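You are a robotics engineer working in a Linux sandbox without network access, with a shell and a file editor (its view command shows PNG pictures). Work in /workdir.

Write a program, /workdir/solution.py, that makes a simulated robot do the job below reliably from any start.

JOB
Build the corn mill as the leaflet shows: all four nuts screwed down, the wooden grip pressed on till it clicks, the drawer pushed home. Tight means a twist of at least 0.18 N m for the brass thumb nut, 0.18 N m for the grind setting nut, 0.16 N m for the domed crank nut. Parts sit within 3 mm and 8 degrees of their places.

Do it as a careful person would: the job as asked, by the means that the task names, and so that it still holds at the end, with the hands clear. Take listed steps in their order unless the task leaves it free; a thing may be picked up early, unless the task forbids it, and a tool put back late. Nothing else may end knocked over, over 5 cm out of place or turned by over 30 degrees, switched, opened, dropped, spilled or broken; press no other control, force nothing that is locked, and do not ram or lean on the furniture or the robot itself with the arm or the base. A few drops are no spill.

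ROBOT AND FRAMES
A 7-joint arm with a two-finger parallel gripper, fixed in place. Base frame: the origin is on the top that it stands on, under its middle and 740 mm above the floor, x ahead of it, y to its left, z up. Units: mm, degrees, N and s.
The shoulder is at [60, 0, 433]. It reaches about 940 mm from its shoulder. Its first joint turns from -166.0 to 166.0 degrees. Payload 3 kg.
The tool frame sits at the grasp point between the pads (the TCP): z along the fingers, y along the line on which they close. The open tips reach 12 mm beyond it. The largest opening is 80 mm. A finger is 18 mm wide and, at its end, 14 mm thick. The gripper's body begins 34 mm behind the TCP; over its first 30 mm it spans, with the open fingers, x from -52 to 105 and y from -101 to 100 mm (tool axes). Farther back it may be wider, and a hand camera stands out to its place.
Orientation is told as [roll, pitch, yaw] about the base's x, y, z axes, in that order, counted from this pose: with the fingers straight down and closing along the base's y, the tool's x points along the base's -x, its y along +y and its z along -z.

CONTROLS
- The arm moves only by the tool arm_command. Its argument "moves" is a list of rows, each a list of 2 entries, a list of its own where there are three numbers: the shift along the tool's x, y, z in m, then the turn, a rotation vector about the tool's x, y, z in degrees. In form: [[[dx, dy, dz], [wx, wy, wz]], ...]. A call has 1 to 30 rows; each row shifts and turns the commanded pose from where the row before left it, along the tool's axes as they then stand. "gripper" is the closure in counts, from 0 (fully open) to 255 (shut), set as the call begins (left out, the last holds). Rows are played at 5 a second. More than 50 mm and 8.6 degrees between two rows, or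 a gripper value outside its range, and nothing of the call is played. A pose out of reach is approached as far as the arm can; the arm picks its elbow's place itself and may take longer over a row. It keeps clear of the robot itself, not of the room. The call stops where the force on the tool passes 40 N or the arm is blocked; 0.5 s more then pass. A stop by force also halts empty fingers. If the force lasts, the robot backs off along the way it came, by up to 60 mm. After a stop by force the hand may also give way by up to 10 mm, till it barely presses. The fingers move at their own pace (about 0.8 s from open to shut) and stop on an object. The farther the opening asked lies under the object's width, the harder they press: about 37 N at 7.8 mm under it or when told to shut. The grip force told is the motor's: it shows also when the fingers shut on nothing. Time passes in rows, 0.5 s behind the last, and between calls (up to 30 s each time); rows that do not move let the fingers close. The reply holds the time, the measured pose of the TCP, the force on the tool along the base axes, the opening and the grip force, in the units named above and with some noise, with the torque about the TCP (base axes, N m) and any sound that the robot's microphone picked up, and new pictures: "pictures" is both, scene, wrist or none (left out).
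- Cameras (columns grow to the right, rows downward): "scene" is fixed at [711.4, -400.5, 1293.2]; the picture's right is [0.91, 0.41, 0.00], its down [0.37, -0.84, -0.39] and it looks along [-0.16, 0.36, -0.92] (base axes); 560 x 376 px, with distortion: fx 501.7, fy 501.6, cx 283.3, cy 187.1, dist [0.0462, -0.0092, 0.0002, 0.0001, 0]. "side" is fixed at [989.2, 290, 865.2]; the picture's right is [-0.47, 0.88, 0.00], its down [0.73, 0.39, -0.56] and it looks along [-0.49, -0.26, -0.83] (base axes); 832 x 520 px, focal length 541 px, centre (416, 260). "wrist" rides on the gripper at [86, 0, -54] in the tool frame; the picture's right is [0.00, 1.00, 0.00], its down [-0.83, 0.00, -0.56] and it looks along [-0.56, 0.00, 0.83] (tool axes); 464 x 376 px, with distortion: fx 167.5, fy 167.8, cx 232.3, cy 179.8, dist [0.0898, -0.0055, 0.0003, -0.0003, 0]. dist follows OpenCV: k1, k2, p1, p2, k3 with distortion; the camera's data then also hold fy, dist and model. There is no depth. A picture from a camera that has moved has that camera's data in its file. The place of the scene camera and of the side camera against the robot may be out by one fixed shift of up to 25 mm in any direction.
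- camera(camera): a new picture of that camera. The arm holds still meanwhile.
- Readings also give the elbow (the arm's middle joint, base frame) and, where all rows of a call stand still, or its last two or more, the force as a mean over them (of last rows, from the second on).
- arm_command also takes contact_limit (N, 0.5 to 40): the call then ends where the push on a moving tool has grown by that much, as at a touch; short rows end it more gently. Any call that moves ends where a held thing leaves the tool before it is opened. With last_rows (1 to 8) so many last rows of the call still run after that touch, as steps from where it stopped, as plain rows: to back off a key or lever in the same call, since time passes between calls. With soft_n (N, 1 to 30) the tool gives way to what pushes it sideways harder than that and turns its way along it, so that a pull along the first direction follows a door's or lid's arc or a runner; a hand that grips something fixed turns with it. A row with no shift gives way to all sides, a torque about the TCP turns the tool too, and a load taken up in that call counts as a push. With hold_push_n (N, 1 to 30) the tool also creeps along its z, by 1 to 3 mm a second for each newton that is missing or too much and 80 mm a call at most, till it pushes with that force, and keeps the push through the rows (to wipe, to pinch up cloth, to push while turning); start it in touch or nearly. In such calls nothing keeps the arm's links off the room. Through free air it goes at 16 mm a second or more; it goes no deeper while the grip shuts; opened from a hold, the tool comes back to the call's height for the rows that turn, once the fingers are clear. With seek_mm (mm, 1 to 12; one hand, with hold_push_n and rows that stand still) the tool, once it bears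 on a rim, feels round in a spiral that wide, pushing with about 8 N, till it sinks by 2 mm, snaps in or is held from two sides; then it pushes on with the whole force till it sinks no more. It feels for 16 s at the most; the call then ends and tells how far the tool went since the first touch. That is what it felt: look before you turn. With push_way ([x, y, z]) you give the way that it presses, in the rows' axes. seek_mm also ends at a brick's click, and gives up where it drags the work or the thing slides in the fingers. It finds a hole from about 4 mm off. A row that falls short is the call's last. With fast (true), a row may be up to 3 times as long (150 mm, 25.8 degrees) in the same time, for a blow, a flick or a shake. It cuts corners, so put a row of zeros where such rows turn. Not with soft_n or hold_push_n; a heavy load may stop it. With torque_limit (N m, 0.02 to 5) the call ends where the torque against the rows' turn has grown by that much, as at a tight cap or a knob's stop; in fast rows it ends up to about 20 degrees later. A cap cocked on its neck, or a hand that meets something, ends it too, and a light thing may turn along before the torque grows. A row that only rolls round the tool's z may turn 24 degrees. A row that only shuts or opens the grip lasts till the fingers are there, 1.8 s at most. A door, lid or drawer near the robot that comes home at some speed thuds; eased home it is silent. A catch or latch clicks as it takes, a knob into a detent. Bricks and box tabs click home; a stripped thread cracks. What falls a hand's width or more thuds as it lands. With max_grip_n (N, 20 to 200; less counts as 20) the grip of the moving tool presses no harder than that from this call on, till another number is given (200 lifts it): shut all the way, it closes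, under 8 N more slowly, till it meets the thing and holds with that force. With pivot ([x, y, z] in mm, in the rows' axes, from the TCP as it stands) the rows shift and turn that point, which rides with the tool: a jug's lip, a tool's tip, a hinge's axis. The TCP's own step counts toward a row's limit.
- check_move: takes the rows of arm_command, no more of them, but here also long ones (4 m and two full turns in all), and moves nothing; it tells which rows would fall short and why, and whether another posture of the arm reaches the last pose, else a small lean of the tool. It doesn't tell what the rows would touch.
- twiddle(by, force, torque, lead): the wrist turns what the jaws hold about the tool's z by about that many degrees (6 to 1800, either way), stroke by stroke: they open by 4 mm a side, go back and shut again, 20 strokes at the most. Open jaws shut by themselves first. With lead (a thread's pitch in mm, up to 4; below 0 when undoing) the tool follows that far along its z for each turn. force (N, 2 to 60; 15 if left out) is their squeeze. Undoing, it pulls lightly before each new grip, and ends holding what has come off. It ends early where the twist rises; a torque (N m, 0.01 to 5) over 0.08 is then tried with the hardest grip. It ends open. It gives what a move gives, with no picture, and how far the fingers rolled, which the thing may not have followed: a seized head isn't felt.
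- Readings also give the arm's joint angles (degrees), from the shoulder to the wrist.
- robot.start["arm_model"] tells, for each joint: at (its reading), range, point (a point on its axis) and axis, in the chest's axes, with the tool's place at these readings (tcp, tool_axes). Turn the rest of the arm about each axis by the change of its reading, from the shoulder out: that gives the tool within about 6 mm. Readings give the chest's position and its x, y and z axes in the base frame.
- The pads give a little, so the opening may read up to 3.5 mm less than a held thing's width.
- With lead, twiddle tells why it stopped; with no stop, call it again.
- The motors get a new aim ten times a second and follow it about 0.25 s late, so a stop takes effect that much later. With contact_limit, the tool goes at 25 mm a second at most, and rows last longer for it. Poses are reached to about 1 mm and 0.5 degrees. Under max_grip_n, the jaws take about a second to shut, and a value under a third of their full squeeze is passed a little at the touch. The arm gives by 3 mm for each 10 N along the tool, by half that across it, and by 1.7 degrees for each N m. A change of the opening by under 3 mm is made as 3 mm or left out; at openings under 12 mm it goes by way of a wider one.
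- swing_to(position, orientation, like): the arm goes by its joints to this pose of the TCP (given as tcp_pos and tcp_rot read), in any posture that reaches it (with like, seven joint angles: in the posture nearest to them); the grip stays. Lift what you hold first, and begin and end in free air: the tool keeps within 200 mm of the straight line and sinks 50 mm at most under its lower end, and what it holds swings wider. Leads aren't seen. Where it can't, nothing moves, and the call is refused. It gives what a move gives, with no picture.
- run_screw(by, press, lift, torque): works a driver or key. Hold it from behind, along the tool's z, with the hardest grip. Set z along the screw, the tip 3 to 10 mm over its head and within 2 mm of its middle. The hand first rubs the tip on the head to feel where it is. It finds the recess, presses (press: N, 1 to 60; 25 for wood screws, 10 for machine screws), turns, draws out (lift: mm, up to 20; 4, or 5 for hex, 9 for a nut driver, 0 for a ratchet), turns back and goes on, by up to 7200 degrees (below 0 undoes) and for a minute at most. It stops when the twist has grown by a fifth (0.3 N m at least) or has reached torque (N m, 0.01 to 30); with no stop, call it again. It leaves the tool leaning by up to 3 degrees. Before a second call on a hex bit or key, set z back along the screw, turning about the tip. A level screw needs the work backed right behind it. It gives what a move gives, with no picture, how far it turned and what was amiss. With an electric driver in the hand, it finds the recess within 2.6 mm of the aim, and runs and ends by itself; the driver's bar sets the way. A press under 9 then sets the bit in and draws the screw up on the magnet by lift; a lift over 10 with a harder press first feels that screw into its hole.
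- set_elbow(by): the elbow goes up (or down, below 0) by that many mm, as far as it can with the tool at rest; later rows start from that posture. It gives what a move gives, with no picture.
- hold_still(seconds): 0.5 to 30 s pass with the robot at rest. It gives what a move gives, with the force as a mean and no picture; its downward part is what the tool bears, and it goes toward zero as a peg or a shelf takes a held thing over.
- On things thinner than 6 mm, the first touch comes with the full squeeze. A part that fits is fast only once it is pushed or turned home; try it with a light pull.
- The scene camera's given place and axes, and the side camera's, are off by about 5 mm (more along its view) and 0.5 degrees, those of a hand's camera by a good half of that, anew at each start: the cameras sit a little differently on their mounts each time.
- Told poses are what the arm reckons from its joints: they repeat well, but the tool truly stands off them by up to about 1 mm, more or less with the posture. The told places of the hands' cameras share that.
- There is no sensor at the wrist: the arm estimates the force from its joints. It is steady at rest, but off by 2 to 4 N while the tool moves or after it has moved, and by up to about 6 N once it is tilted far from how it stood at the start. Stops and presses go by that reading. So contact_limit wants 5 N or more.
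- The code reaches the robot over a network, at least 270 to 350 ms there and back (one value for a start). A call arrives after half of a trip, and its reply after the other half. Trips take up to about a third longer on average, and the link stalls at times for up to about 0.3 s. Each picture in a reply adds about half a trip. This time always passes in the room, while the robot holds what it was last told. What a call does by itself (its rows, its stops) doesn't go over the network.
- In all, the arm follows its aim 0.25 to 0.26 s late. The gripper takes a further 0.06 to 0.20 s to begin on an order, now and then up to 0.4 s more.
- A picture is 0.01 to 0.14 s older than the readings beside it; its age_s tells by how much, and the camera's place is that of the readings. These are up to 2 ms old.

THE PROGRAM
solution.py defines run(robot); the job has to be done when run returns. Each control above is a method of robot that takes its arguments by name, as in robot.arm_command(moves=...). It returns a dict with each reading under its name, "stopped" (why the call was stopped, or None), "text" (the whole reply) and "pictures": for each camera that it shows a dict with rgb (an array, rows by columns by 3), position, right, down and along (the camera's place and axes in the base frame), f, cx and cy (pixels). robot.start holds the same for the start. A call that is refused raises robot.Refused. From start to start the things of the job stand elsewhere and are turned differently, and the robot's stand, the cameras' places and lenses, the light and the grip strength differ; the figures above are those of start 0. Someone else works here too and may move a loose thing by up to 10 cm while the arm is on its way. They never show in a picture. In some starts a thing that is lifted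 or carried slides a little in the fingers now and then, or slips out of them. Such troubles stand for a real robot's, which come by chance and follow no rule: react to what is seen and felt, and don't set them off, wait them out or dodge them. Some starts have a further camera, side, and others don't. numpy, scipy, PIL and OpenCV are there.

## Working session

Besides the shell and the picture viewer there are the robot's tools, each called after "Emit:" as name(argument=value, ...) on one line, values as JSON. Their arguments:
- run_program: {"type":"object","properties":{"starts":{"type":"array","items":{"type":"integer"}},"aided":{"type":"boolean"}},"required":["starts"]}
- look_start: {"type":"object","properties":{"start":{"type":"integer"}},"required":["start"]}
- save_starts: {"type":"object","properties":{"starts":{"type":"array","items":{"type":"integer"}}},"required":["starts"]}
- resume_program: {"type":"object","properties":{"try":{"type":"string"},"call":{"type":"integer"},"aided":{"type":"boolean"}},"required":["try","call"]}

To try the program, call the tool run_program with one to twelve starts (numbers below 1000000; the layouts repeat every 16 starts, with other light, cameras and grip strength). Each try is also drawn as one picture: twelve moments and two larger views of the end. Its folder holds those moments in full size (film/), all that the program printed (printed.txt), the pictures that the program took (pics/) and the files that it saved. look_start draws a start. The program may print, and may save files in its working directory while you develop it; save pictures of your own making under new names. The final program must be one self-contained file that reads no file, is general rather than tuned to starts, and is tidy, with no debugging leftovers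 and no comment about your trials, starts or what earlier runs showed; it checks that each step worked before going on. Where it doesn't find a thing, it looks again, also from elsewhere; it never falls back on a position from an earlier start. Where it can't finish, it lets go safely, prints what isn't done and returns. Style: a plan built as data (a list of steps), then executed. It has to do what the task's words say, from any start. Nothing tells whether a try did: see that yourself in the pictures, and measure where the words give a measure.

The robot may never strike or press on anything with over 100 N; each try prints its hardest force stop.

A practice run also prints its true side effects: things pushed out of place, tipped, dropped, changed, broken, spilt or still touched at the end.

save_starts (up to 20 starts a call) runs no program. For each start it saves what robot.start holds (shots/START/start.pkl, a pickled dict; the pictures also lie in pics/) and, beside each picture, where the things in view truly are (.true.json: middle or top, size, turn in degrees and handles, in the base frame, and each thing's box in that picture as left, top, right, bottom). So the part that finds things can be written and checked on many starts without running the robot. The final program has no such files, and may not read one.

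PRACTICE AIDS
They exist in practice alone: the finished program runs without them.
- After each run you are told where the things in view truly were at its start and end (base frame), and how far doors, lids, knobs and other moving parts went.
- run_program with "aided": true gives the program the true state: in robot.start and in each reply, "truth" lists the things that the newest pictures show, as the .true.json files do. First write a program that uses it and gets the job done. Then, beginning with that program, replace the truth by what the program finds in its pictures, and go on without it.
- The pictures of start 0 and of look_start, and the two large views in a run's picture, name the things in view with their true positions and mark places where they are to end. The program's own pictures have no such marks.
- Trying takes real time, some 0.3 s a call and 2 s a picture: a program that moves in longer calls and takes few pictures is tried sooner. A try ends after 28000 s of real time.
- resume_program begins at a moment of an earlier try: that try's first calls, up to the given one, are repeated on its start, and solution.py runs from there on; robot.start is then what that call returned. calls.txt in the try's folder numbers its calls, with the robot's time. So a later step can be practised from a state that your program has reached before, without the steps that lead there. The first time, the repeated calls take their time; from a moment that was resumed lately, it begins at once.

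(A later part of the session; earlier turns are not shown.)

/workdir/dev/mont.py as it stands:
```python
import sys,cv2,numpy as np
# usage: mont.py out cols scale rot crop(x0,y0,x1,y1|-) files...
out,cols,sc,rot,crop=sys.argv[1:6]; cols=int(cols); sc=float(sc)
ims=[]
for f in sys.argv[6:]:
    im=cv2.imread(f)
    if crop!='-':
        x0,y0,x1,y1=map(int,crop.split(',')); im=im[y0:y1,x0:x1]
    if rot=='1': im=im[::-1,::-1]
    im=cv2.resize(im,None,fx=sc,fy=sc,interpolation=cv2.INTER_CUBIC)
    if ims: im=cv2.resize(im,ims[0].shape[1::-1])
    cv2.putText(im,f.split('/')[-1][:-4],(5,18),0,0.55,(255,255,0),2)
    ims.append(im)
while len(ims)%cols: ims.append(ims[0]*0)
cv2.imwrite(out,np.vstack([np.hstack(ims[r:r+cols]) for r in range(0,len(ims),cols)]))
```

View /workdir/dev/t.png

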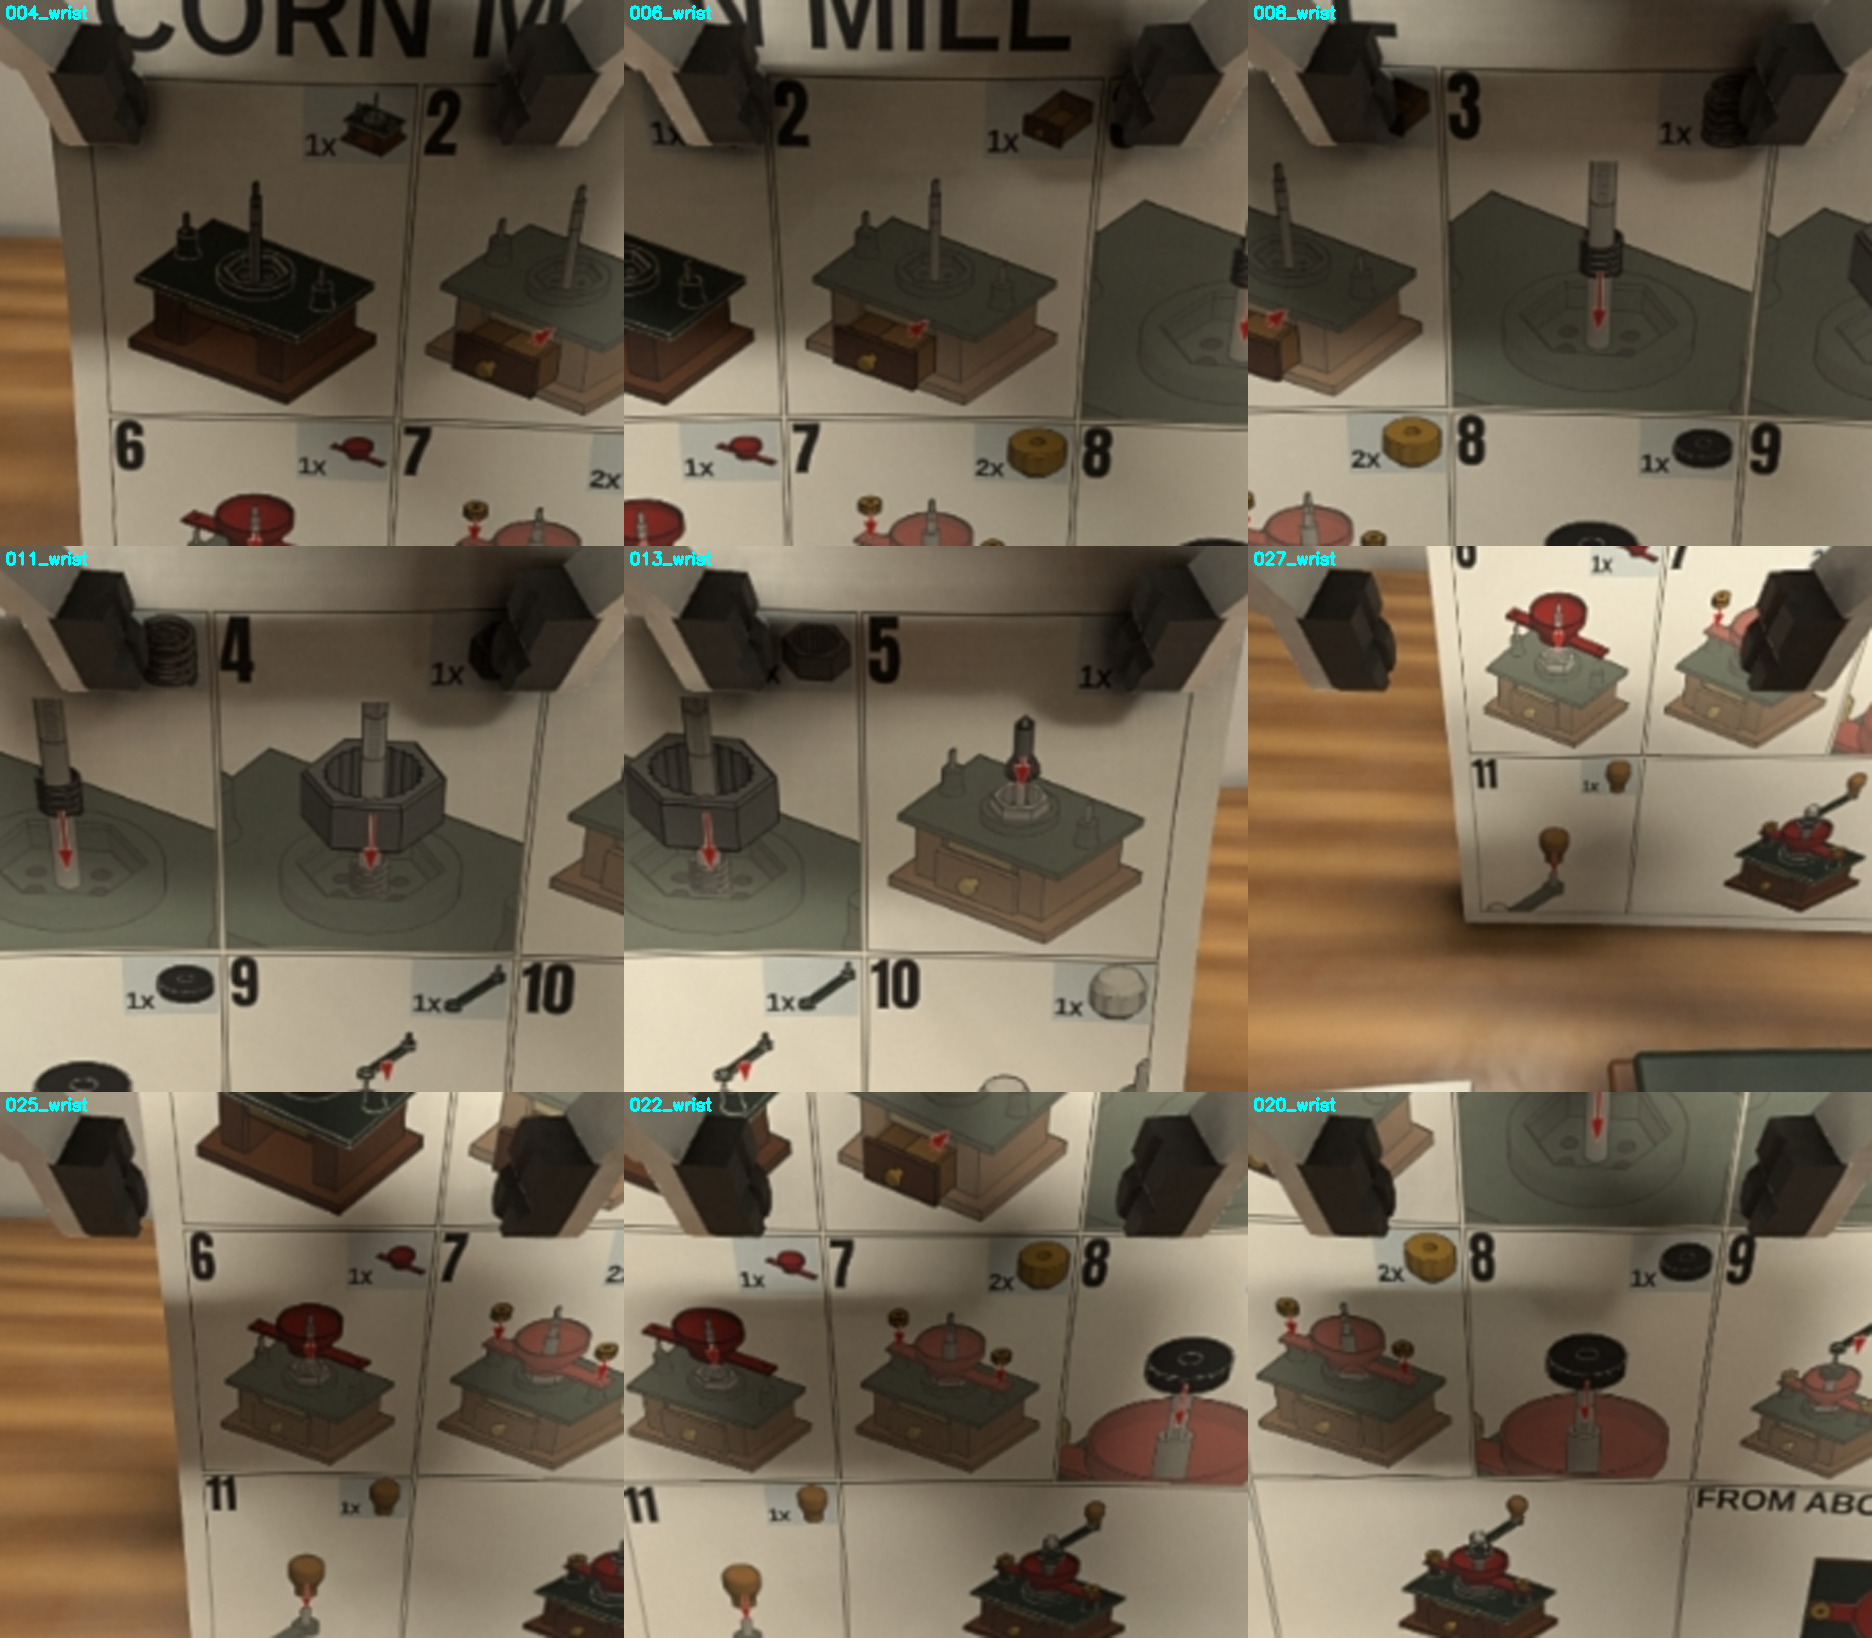

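View /workdir/dev/t2.png

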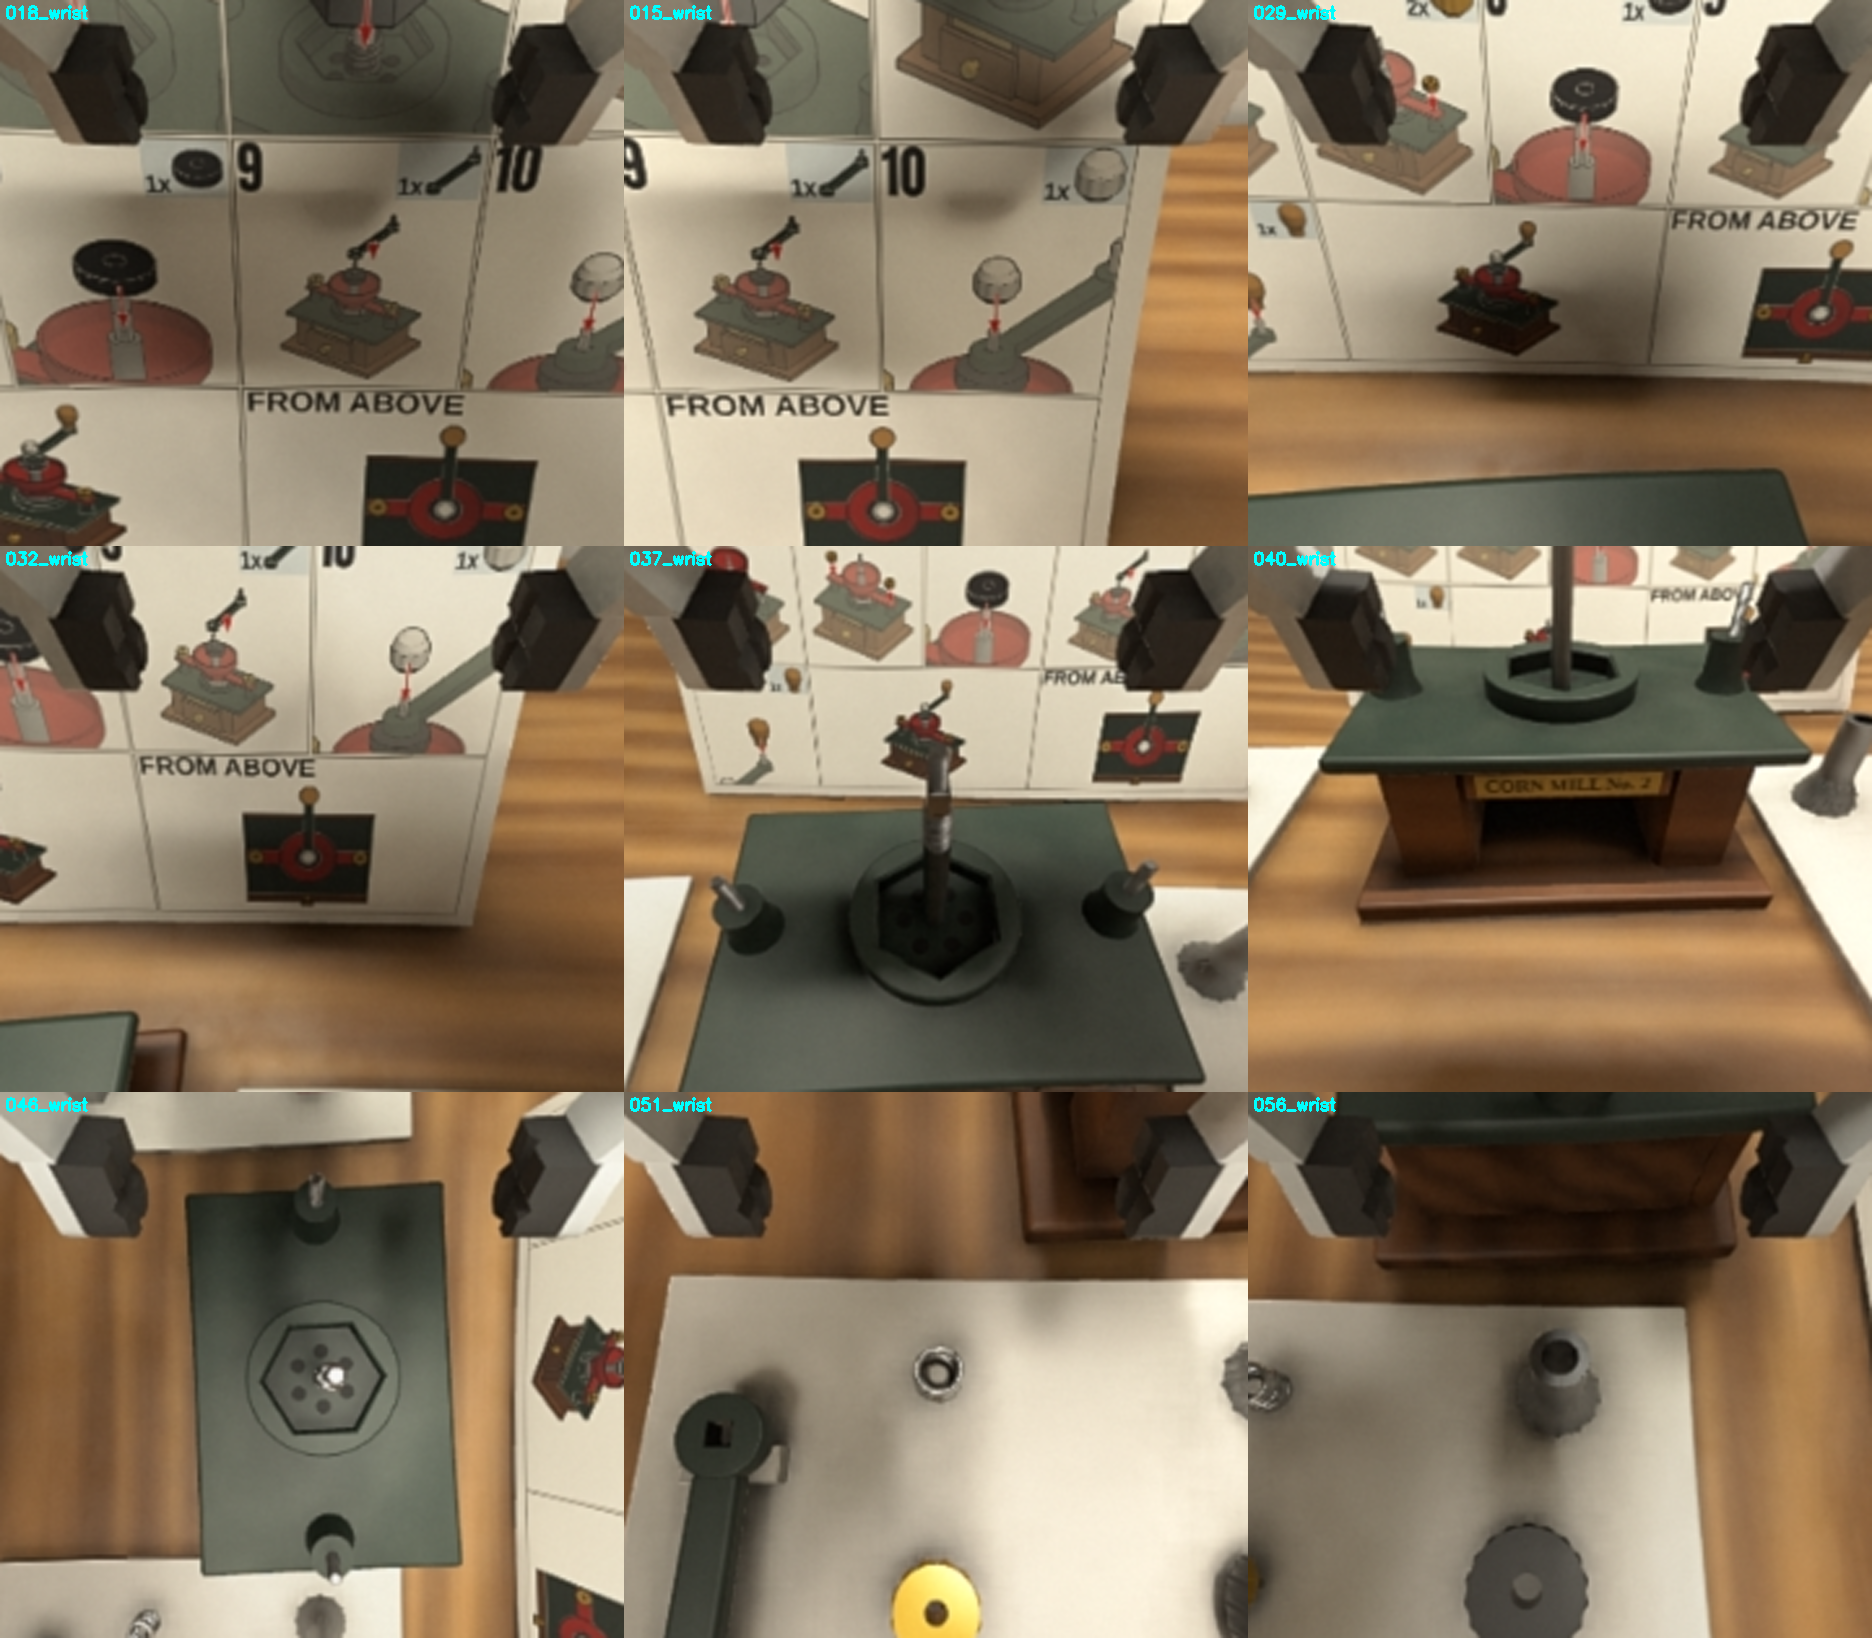

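```bash
cd /workdir; P=runs/003_start5/pics; python3 dev/mont.py dev/t.png 3 2.6 1 110,80,350,290 $P/{061,066,071,076,081,088,093,098,103}_wrist.png; python3 dev/mont.py dev/t2.png 2 2 1 - $P/{037,040,081,098}_wrist.png
```

```text
(no output)
```

View /workdir/dev/t.png

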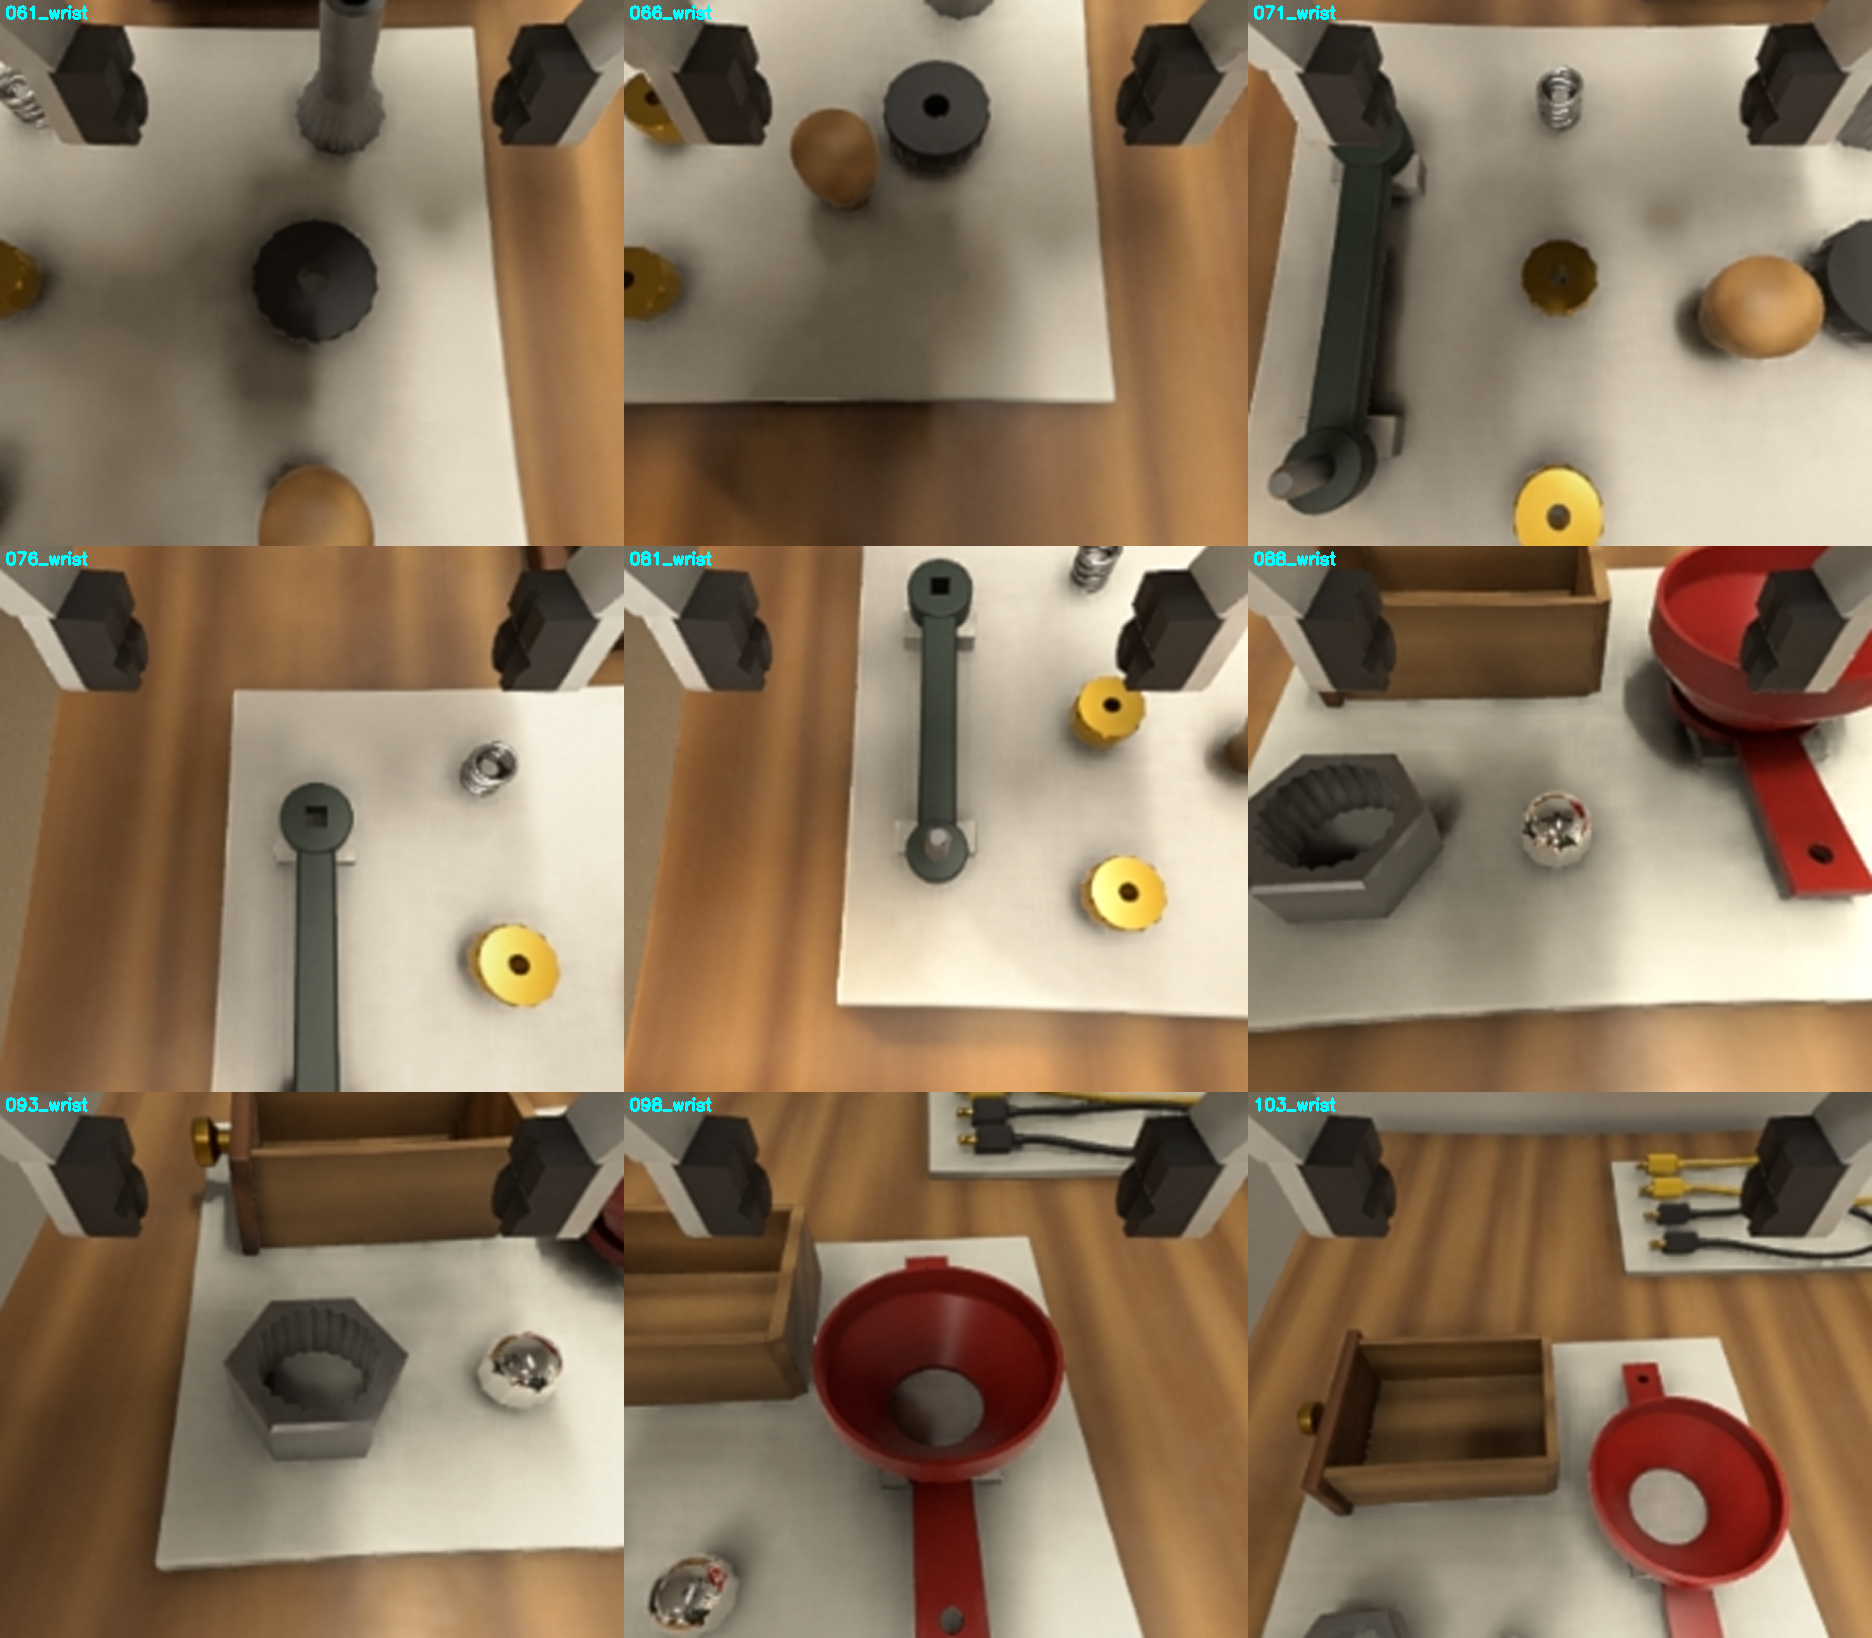

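View /workdir/dev/t2.png

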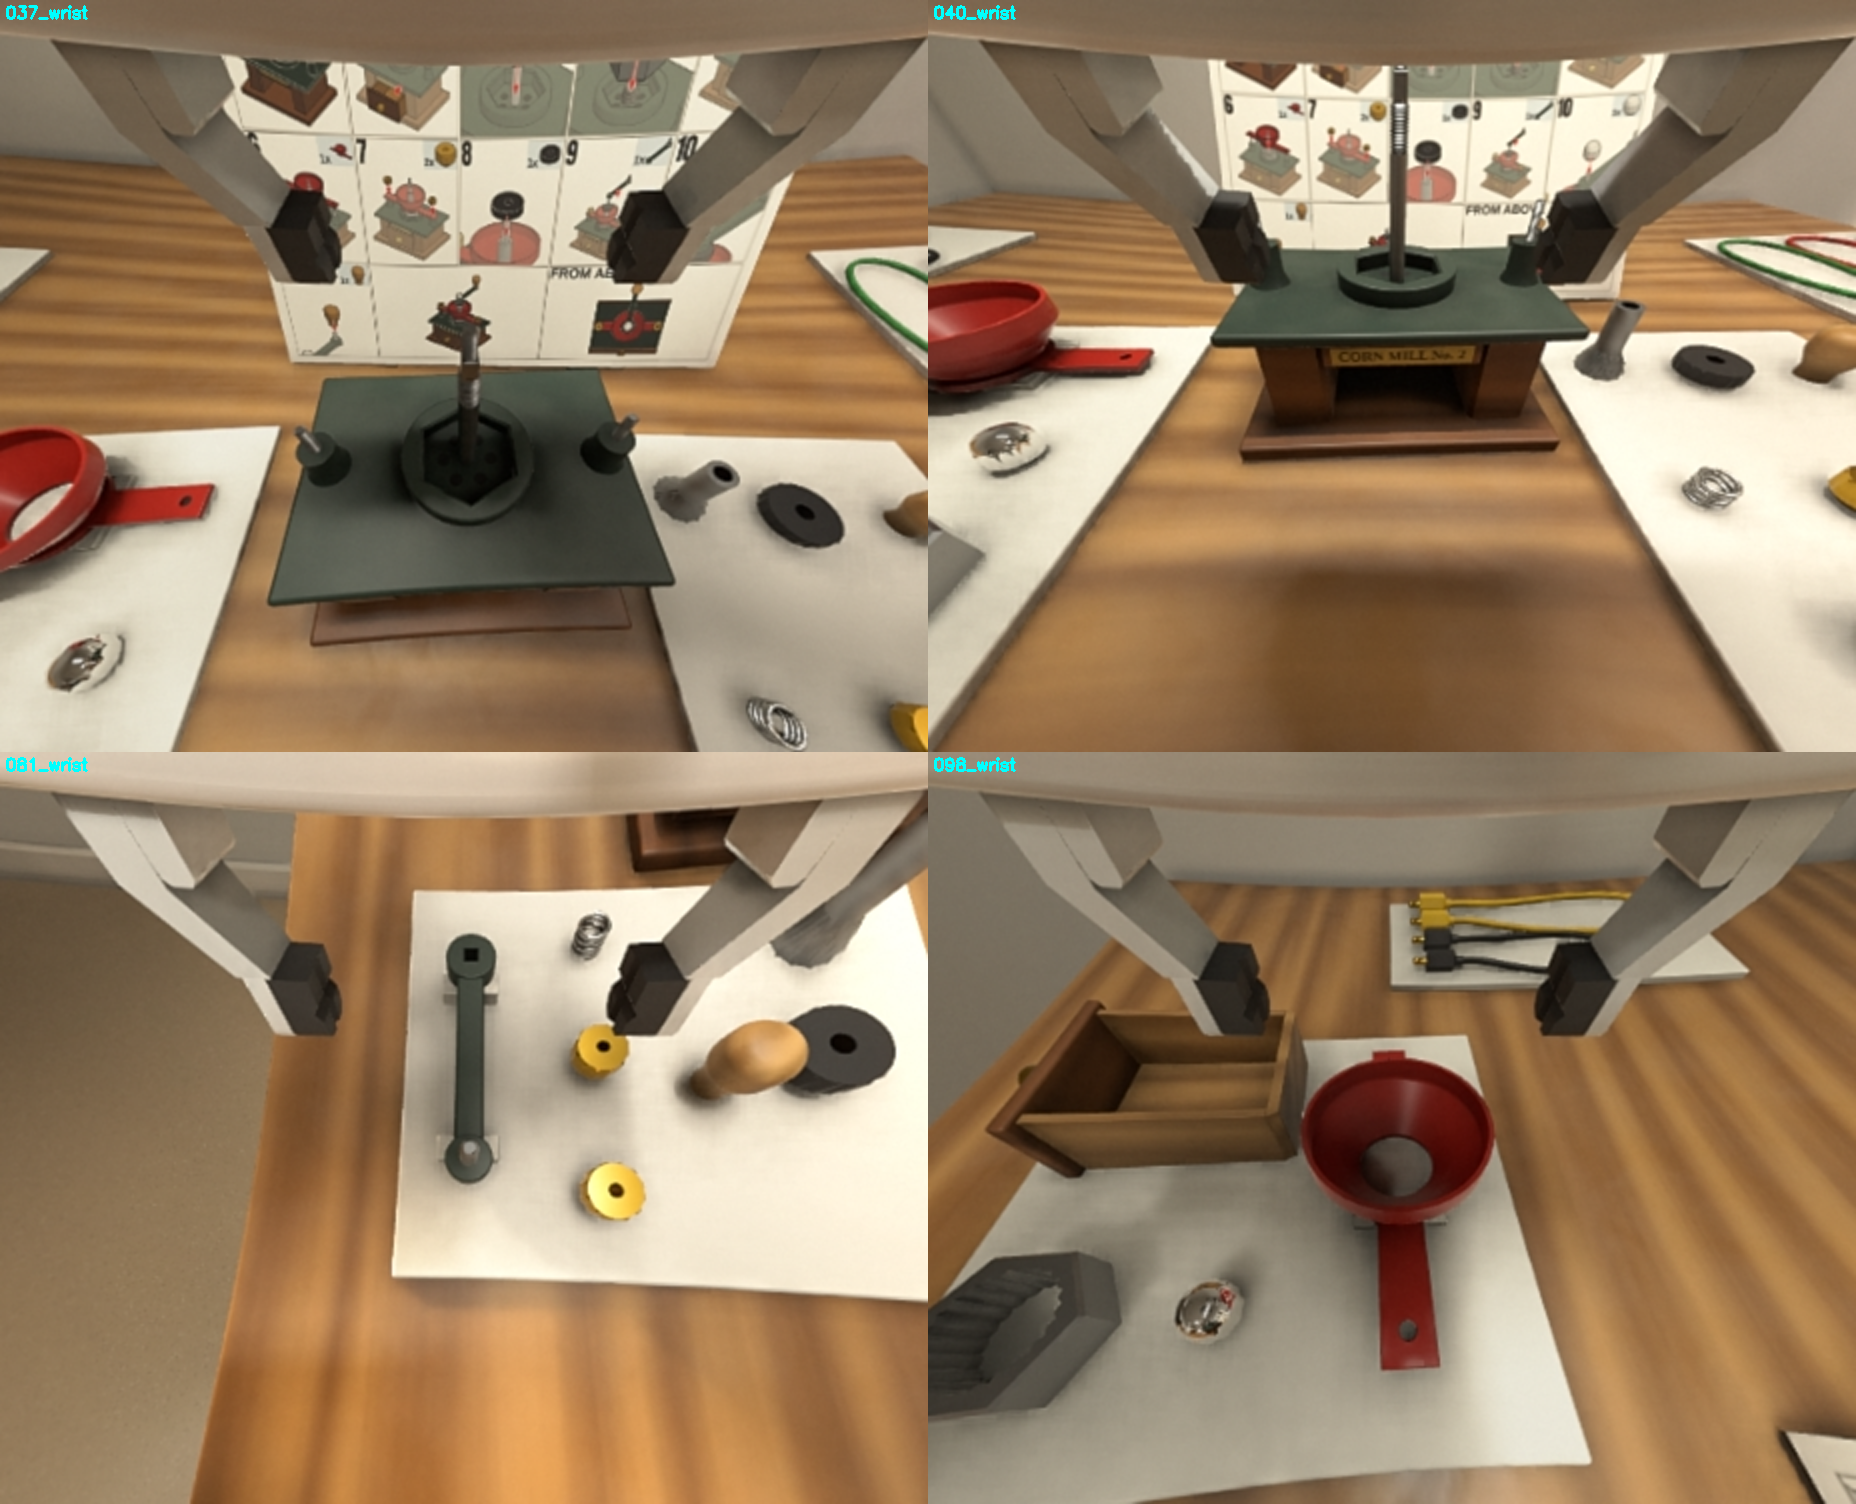

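```bash
cd /workdir
cat > dev/lib0.py <<'E'
import numpy as np, pickle, json
from scipy.spatial.transform import Rotation as Rot
R0=np.diag([-1.,1,-1])
def rot(rpy): return Rot.from_euler('xyz',rpy,degrees=True).as_matrix()@R0
def rpy(R): return Rot.from_matrix(R@R0).as_euler('xyz',degrees=True)
CAMP=np.array([86.,0,-54]); CAMA=np.array([-.56,0,.83])
class A:
    def __init__(s,robot):
        s.r=robot; s.last=robot.start; s.log=[]; s.n=0; s.cp,s.cR=s.p,s.R
    def note(s,rep,tag=''):
        s.n+=1
        if 'tcp_pos' in rep:
            s.last=rep
            if rep['stopped']: s.cp,s.cR=s.p,s.R
            print(s.n,tag,'t',rep.get('time_s'),rep.get('tcp_pos'),rep.get('tcp_rot'),'err',(s.p-s.cp).round(1),np.degrees(Rot.from_matrix(s.R@s.cR.T).as_rotvec()).round(1),'F',rep.get('wrist_force'),'M',rep.get('moment'),'w',rep.get('gripper_width'),rep.get('grasp_force'),rep.get('stopped') or '')
            known=('time_s','tcp_pos','tcp_rot','wrist_force','moment','gripper_width','grasp_force','joint','elbow','chest','stops so')
            for l in rep['text'].split('\n'):
                if not l.startswith(known): print('     >',l)
        s.log.append((tag,rep,s.last)); return rep
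    @property
    def p(s): return np.array(s.last['tcp_pos'],float)
    @property
    def R(s): return rot(s.last['tcp_rot'])
    def rows(s,p,R,step=40,turn=7):
        p0,Ra=s.cp,s.cR
        rv=Rot.from_matrix(Ra.T@R).as_rotvec()
        n=max(1,int(np.ceil(np.linalg.norm(p-p0)/step)),int(np.ceil(np.degrees(np.linalg.norm(rv))/turn)))
        out=[]
        for i in range(n):
            Ri=Ra@Rot.from_rotvec(rv*i/n).as_matrix()
            out.append([(Ri.T@(p-p0)/n/1000).tolist(),np.degrees(rv/n).tolist()])
        return out
    def go(s,p,R=None,step=40,turn=7,tag='go',still=0,**kw):
        p=np.array(p,float); R=s.cR if R is None else R
        rows=s.rows(p,R,step,turn)+[[[0,0,0],[0,0,0]]]*still
        s.cp,s.cR=p,R
        for i in range(0,len(rows),30):
            k=dict(kw)
            if i+30<len(rows): k.pop('pictures',None)
            rep=s.note(s.r.arm_command(moves=rows[i:i+30],**k),tag)
            if rep['stopped']: break
        return rep
    def snap(s,tag='look',cam='wrist'): return s.note(s.r.camera(camera=cam),tag)
    def look(s,target,dist,R,tag='look'):
        cam=np.array(target,float)-R@CAMA*dist
        s.go(cam-R@CAMP,R)
        return s.snap(tag)
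    def grip(s,g,tag='grip',**kw): return s.go(s.cp,gripper=g,tag=tag,**kw)
    def save(s):
        pickle.dump(s.log,open('log.pkl','wb'))
E
cat > dev/p1.py <<'E'
def run(robot):
    a=A(robot)
    c=np.array([574,-125,0.])
    a.go(c+[0,0,300],rot([0,0,0]))
    for i in range(2): a.go(a.cp,tag='still')
    for d in (0.3,0.3,0.3,-1,0.1): a.go(a.cp+[d,0,0],tag='small')
    a.note(robot.hold_still(seconds=2),'hold')
    for yaw in (-120,-90,-45,0,45,90,135,180):
        a.go(c+[0,0,222],rot([0,0,yaw])); a.snap('body')
    for yaw in (180,90,0,-90):
        a.go(c+[0,0,290],rot([0,0,yaw])); a.snap('body')
    a.go(c+[0,80,290],rot([0,0,-90]))
    a.go(c+[0,80,130],rot([0,0,-90])); a.snap('body')
    a.go(c+[0,130,70],rot([0,-10,-90])); a.snap('body')
    a.go(c+[0,110,150],rot([0,0,-90]))
    a.go(c+[80,25,165],rot([0,0,-90])); a.snap('body')
    a.go(c+[80,80,165]); a.go(c+[-80,80,165])
    a.go(c+[-80,25,165],rot([0,0,-90])); a.snap('body')
    a.go(c+[-80,50,280])
    a.go([400,-40,280],rot([0,0,-90]))
    for x,y in ((412,-75),(342,-70),(290,-70),(340,49)):
        for yaw in (-90,0,90):
            a.go([x,y,110 if (x<400 or yaw==0) else 130],rot([0,0,yaw])); a.snap('left')
        a.go([x,y,170],rot([0,0,0]))
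    a.go([400,40,280],rot([0,0,0])); a.go([780,0,280])
    for x,y in ((783,-5),(820,-121),(830,13)):
        for yaw in (-90,0,90):
            a.go([x,y,110],rot([0,0,yaw])); a.snap('right')
        a.go([x,y,130],rot([0,0,0]))
    a.go([780,60,200])
    for g in (255,200,128): a.grip(g); a.snap('fingers')
    a.save()
E
cat dev/lib0.py dev/p1.py > solution.py
```

```text
(no output)
```

Emit:
run_program(starts=[5], aided=true)

```text
start 5: the program ran to its end; ended at 177 s after 105 calls; force stops 2, the hardest at 45 N; side effects: none; picture: runs/004_start5/film.png
truly, at the start (base frame, mm): corn mill body middle [574.0, -125.0, 96.0], turned -177.0 degrees; meal drawer middle [907.0, 13.0, 31.0], turned -177.0 degrees; burr spring middle [412.0, -17.0, 16.0], turned 180.0 degrees; ring burr middle [781.0, 30.0, 20.0], turned -177.0 degrees; cone burr middle [412.0, -132.0, 35.0], turned 180.0 degrees; mill hopper middle [859.0, -121.0, 35.0], turned -177.0 degrees; mill crank middle [339.0, 49.0, 32.0], turned 180.0 degrees; brass thumb nut middle [342.0, -16.0, 16.0], turned 180.0 degrees; brass thumb nut middle [272.0, -16.0, 16.0], turned 180.0 degrees; grind setting nut middle [342.0, -121.0, 16.0], turned 180.0 degrees; domed crank nut middle [785.0, -40.0, 19.0], turned -177.0 degrees; wooden crank grip middle [272.0, -121.0, 27.0], turned 180.0 degrees; mill crank board middle [342.0, -51.0, 9.0], turned 180.0 degrees; corn mill leaflet middle [549.0, -349.0, 133.0], turned 180.0 degrees
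truly, at the end (base frame, mm): corn mill body middle [574.0, -125.0, 96.0], turned -177.0 degrees; meal drawer middle [928.0, 116.0, 29.0], turned 178.0 degrees; burr spring middle [412.0, -17.0, 16.0], turned 180.0 degrees; ring burr middle [783.0, 36.0, 20.0], turned -177.0 degrees; cone burr middle [412.0, -132.0, 35.0], turned 180.0 degrees; mill hopper middle [851.0, -49.0, 29.0], turned -170.0 degrees; mill crank middle [339.0, 49.0, 32.0], turned 180.0 degrees; brass thumb nut middle [342.0, -16.0, 16.0], turned 180.0 degrees; brass thumb nut middle [272.0, -16.0, 16.0], turned 180.0 degrees; grind setting nut middle [342.0, -121.0, 16.0], turned 180.0 degrees; domed crank nut middle [787.0, -34.0, 19.0], turned -177.0 degrees; wooden crank grip middle [272.0, -121.0, 27.0], turned 180.0 degrees; corn mill leaflet middle [859.0, -32.0, 99.0], turned -134.0 degrees; mill hopper board middle [858.0, -44.0, 7.0], turned -177.0 degrees; black hose plug middle [1082.0, -158.0, 16.0], turned -126.0 degrees; black hose plug middle [1120.0, -158.0, 16.0], turned -53.0 degrees
1] err [0. 0. 0.] [0. 0. 0.] F [-1.3, -2.7, -1.3] M [0.33, -0.28, 0.07] w 80.0 0.1 stopped in row 12: the arm was blocked (forearm on something outside); the commanded pose is now the measured one
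     > the forearm leant on something, up to 18 N
     > stopped in row 12: the arm was blocked (forearm on something outside); the commanded pose is now the measured one
89 go t 151.8 [623.2, -358.8, 145.0] [0.2, 0.5, -72.2] err [0. 0. 0.] [0. 0. 0.] F [-1.7, 0.0, -1.6] M [-0.04, -0.36, -0.02] w 80.0 0.1 stopped in row 2: the arm was blocked; the commanded pose is now the measured one
     > the forearm leant on something, up to 13 N
     > stopped in row 2: the arm was blocked; the commanded pose is now the measured one
91 go t 154.6 [721.3, -241.4, 140.3] [1.9, -0.2, -36.4] err [0. 0. 0.] [0. 0. 0.] F [-1.6, -0.2, -2.9] M [0.19, -0.22, 0.1] w 80.0 0.1 stopped in row 7: the force on the tool passed its limit at 45 N (the readings are from after the stop); the commanded pose is now the measured one
     > the forearm leant on something, up to 8 N
     > stopped in row 7: the force on the tool passed its limit at 45 N (the readings are from after the stop); the commanded pose is now the measured one
92 go t 157.0 [835.8, 11.3, 121.3] [1.8, -0.7, -89.5] err [ 5.8 -1.7 11.3] [-0.7 -1.8  0.5] F [0.2, -3.3, 13.4] M [-0.36, -1.23, 0.54] w 79.8 0.1 
94 go t 161.0 [830.7, 12.1, 109.2] [0.1, 0.1, 0.1] err [ 0.7 -0.9 -0.8] [0.1 0.1 0.1] F [-1.6, 3.0, 1.3] M [-0.19, -0.37, 0.19] w 80.0 0.0 
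96 go t 165.0 [830.8, 11.3, 110.5] [0.4, -0.1, 89.7] err [ 0.8 -1.7  0.5] [ 0.1  0.4 -0.3] F [0.6, 2.0, 1.5] M [0.09, -0.07, -0.3] w 79.5 0.0 
98 go t 169.1 [830.9, 12.2, 128.9] [0.0, 0.1, -0.2] err [ 0.9 -0.8 -1.1] [ 0.   0.1 -0.2] F [-2.7, -0.3, -1.9] M [0.06, -0.36, 0.0] w 80.0 0.0 
99 go t 170.5 [780.1, 58.7, 198.4] [-0.1, 0.1, -0.2] err [ 0.1 -1.3 -1.6] [-0.1  0.1 -0.2] F [-1.0, -1.0, -3.4] M [-0.08, -0.2, 0.02] w 80.0 0.1 
100 grip t 172.4 [780.5, 59.0, 198.3] [0.0, 0.2, -0.2] err [ 0.5 -1.  -1.7] [ 0.   0.2 -0.2] F [-1.2, -0.9, -3.5] M [-0.07, -0.28, 0.08] w 0.0 18.2 
     > mean force: [-1.16, -0.91, -3.48]
102 grip t 174.2 [780.5, 59.0, 198.3] [0.0, 0.2, -0.2] err [ 0.5 -1.  -1.7] [ 0.   0.2 -0.2] F [-1.1, -0.9, -3.5] M [-0.08, -0.27, 0.08] w 17.1 0.0 
     > mean force: [-1.16, -0.9, -3.47]
104 grip t 175.9 [780.5, 59.0, 198.3] [0.0, 0.2, -0.2] err [ 0.5 -1.  -1.7] [ 0.   0.2 -0.2] F [-1.2, -0.9, -3.5] M [-0.08, -0.28, 0.08] w 40.0 0.2 
     > mean force: [-1.17, -0.9, -3.45]
```

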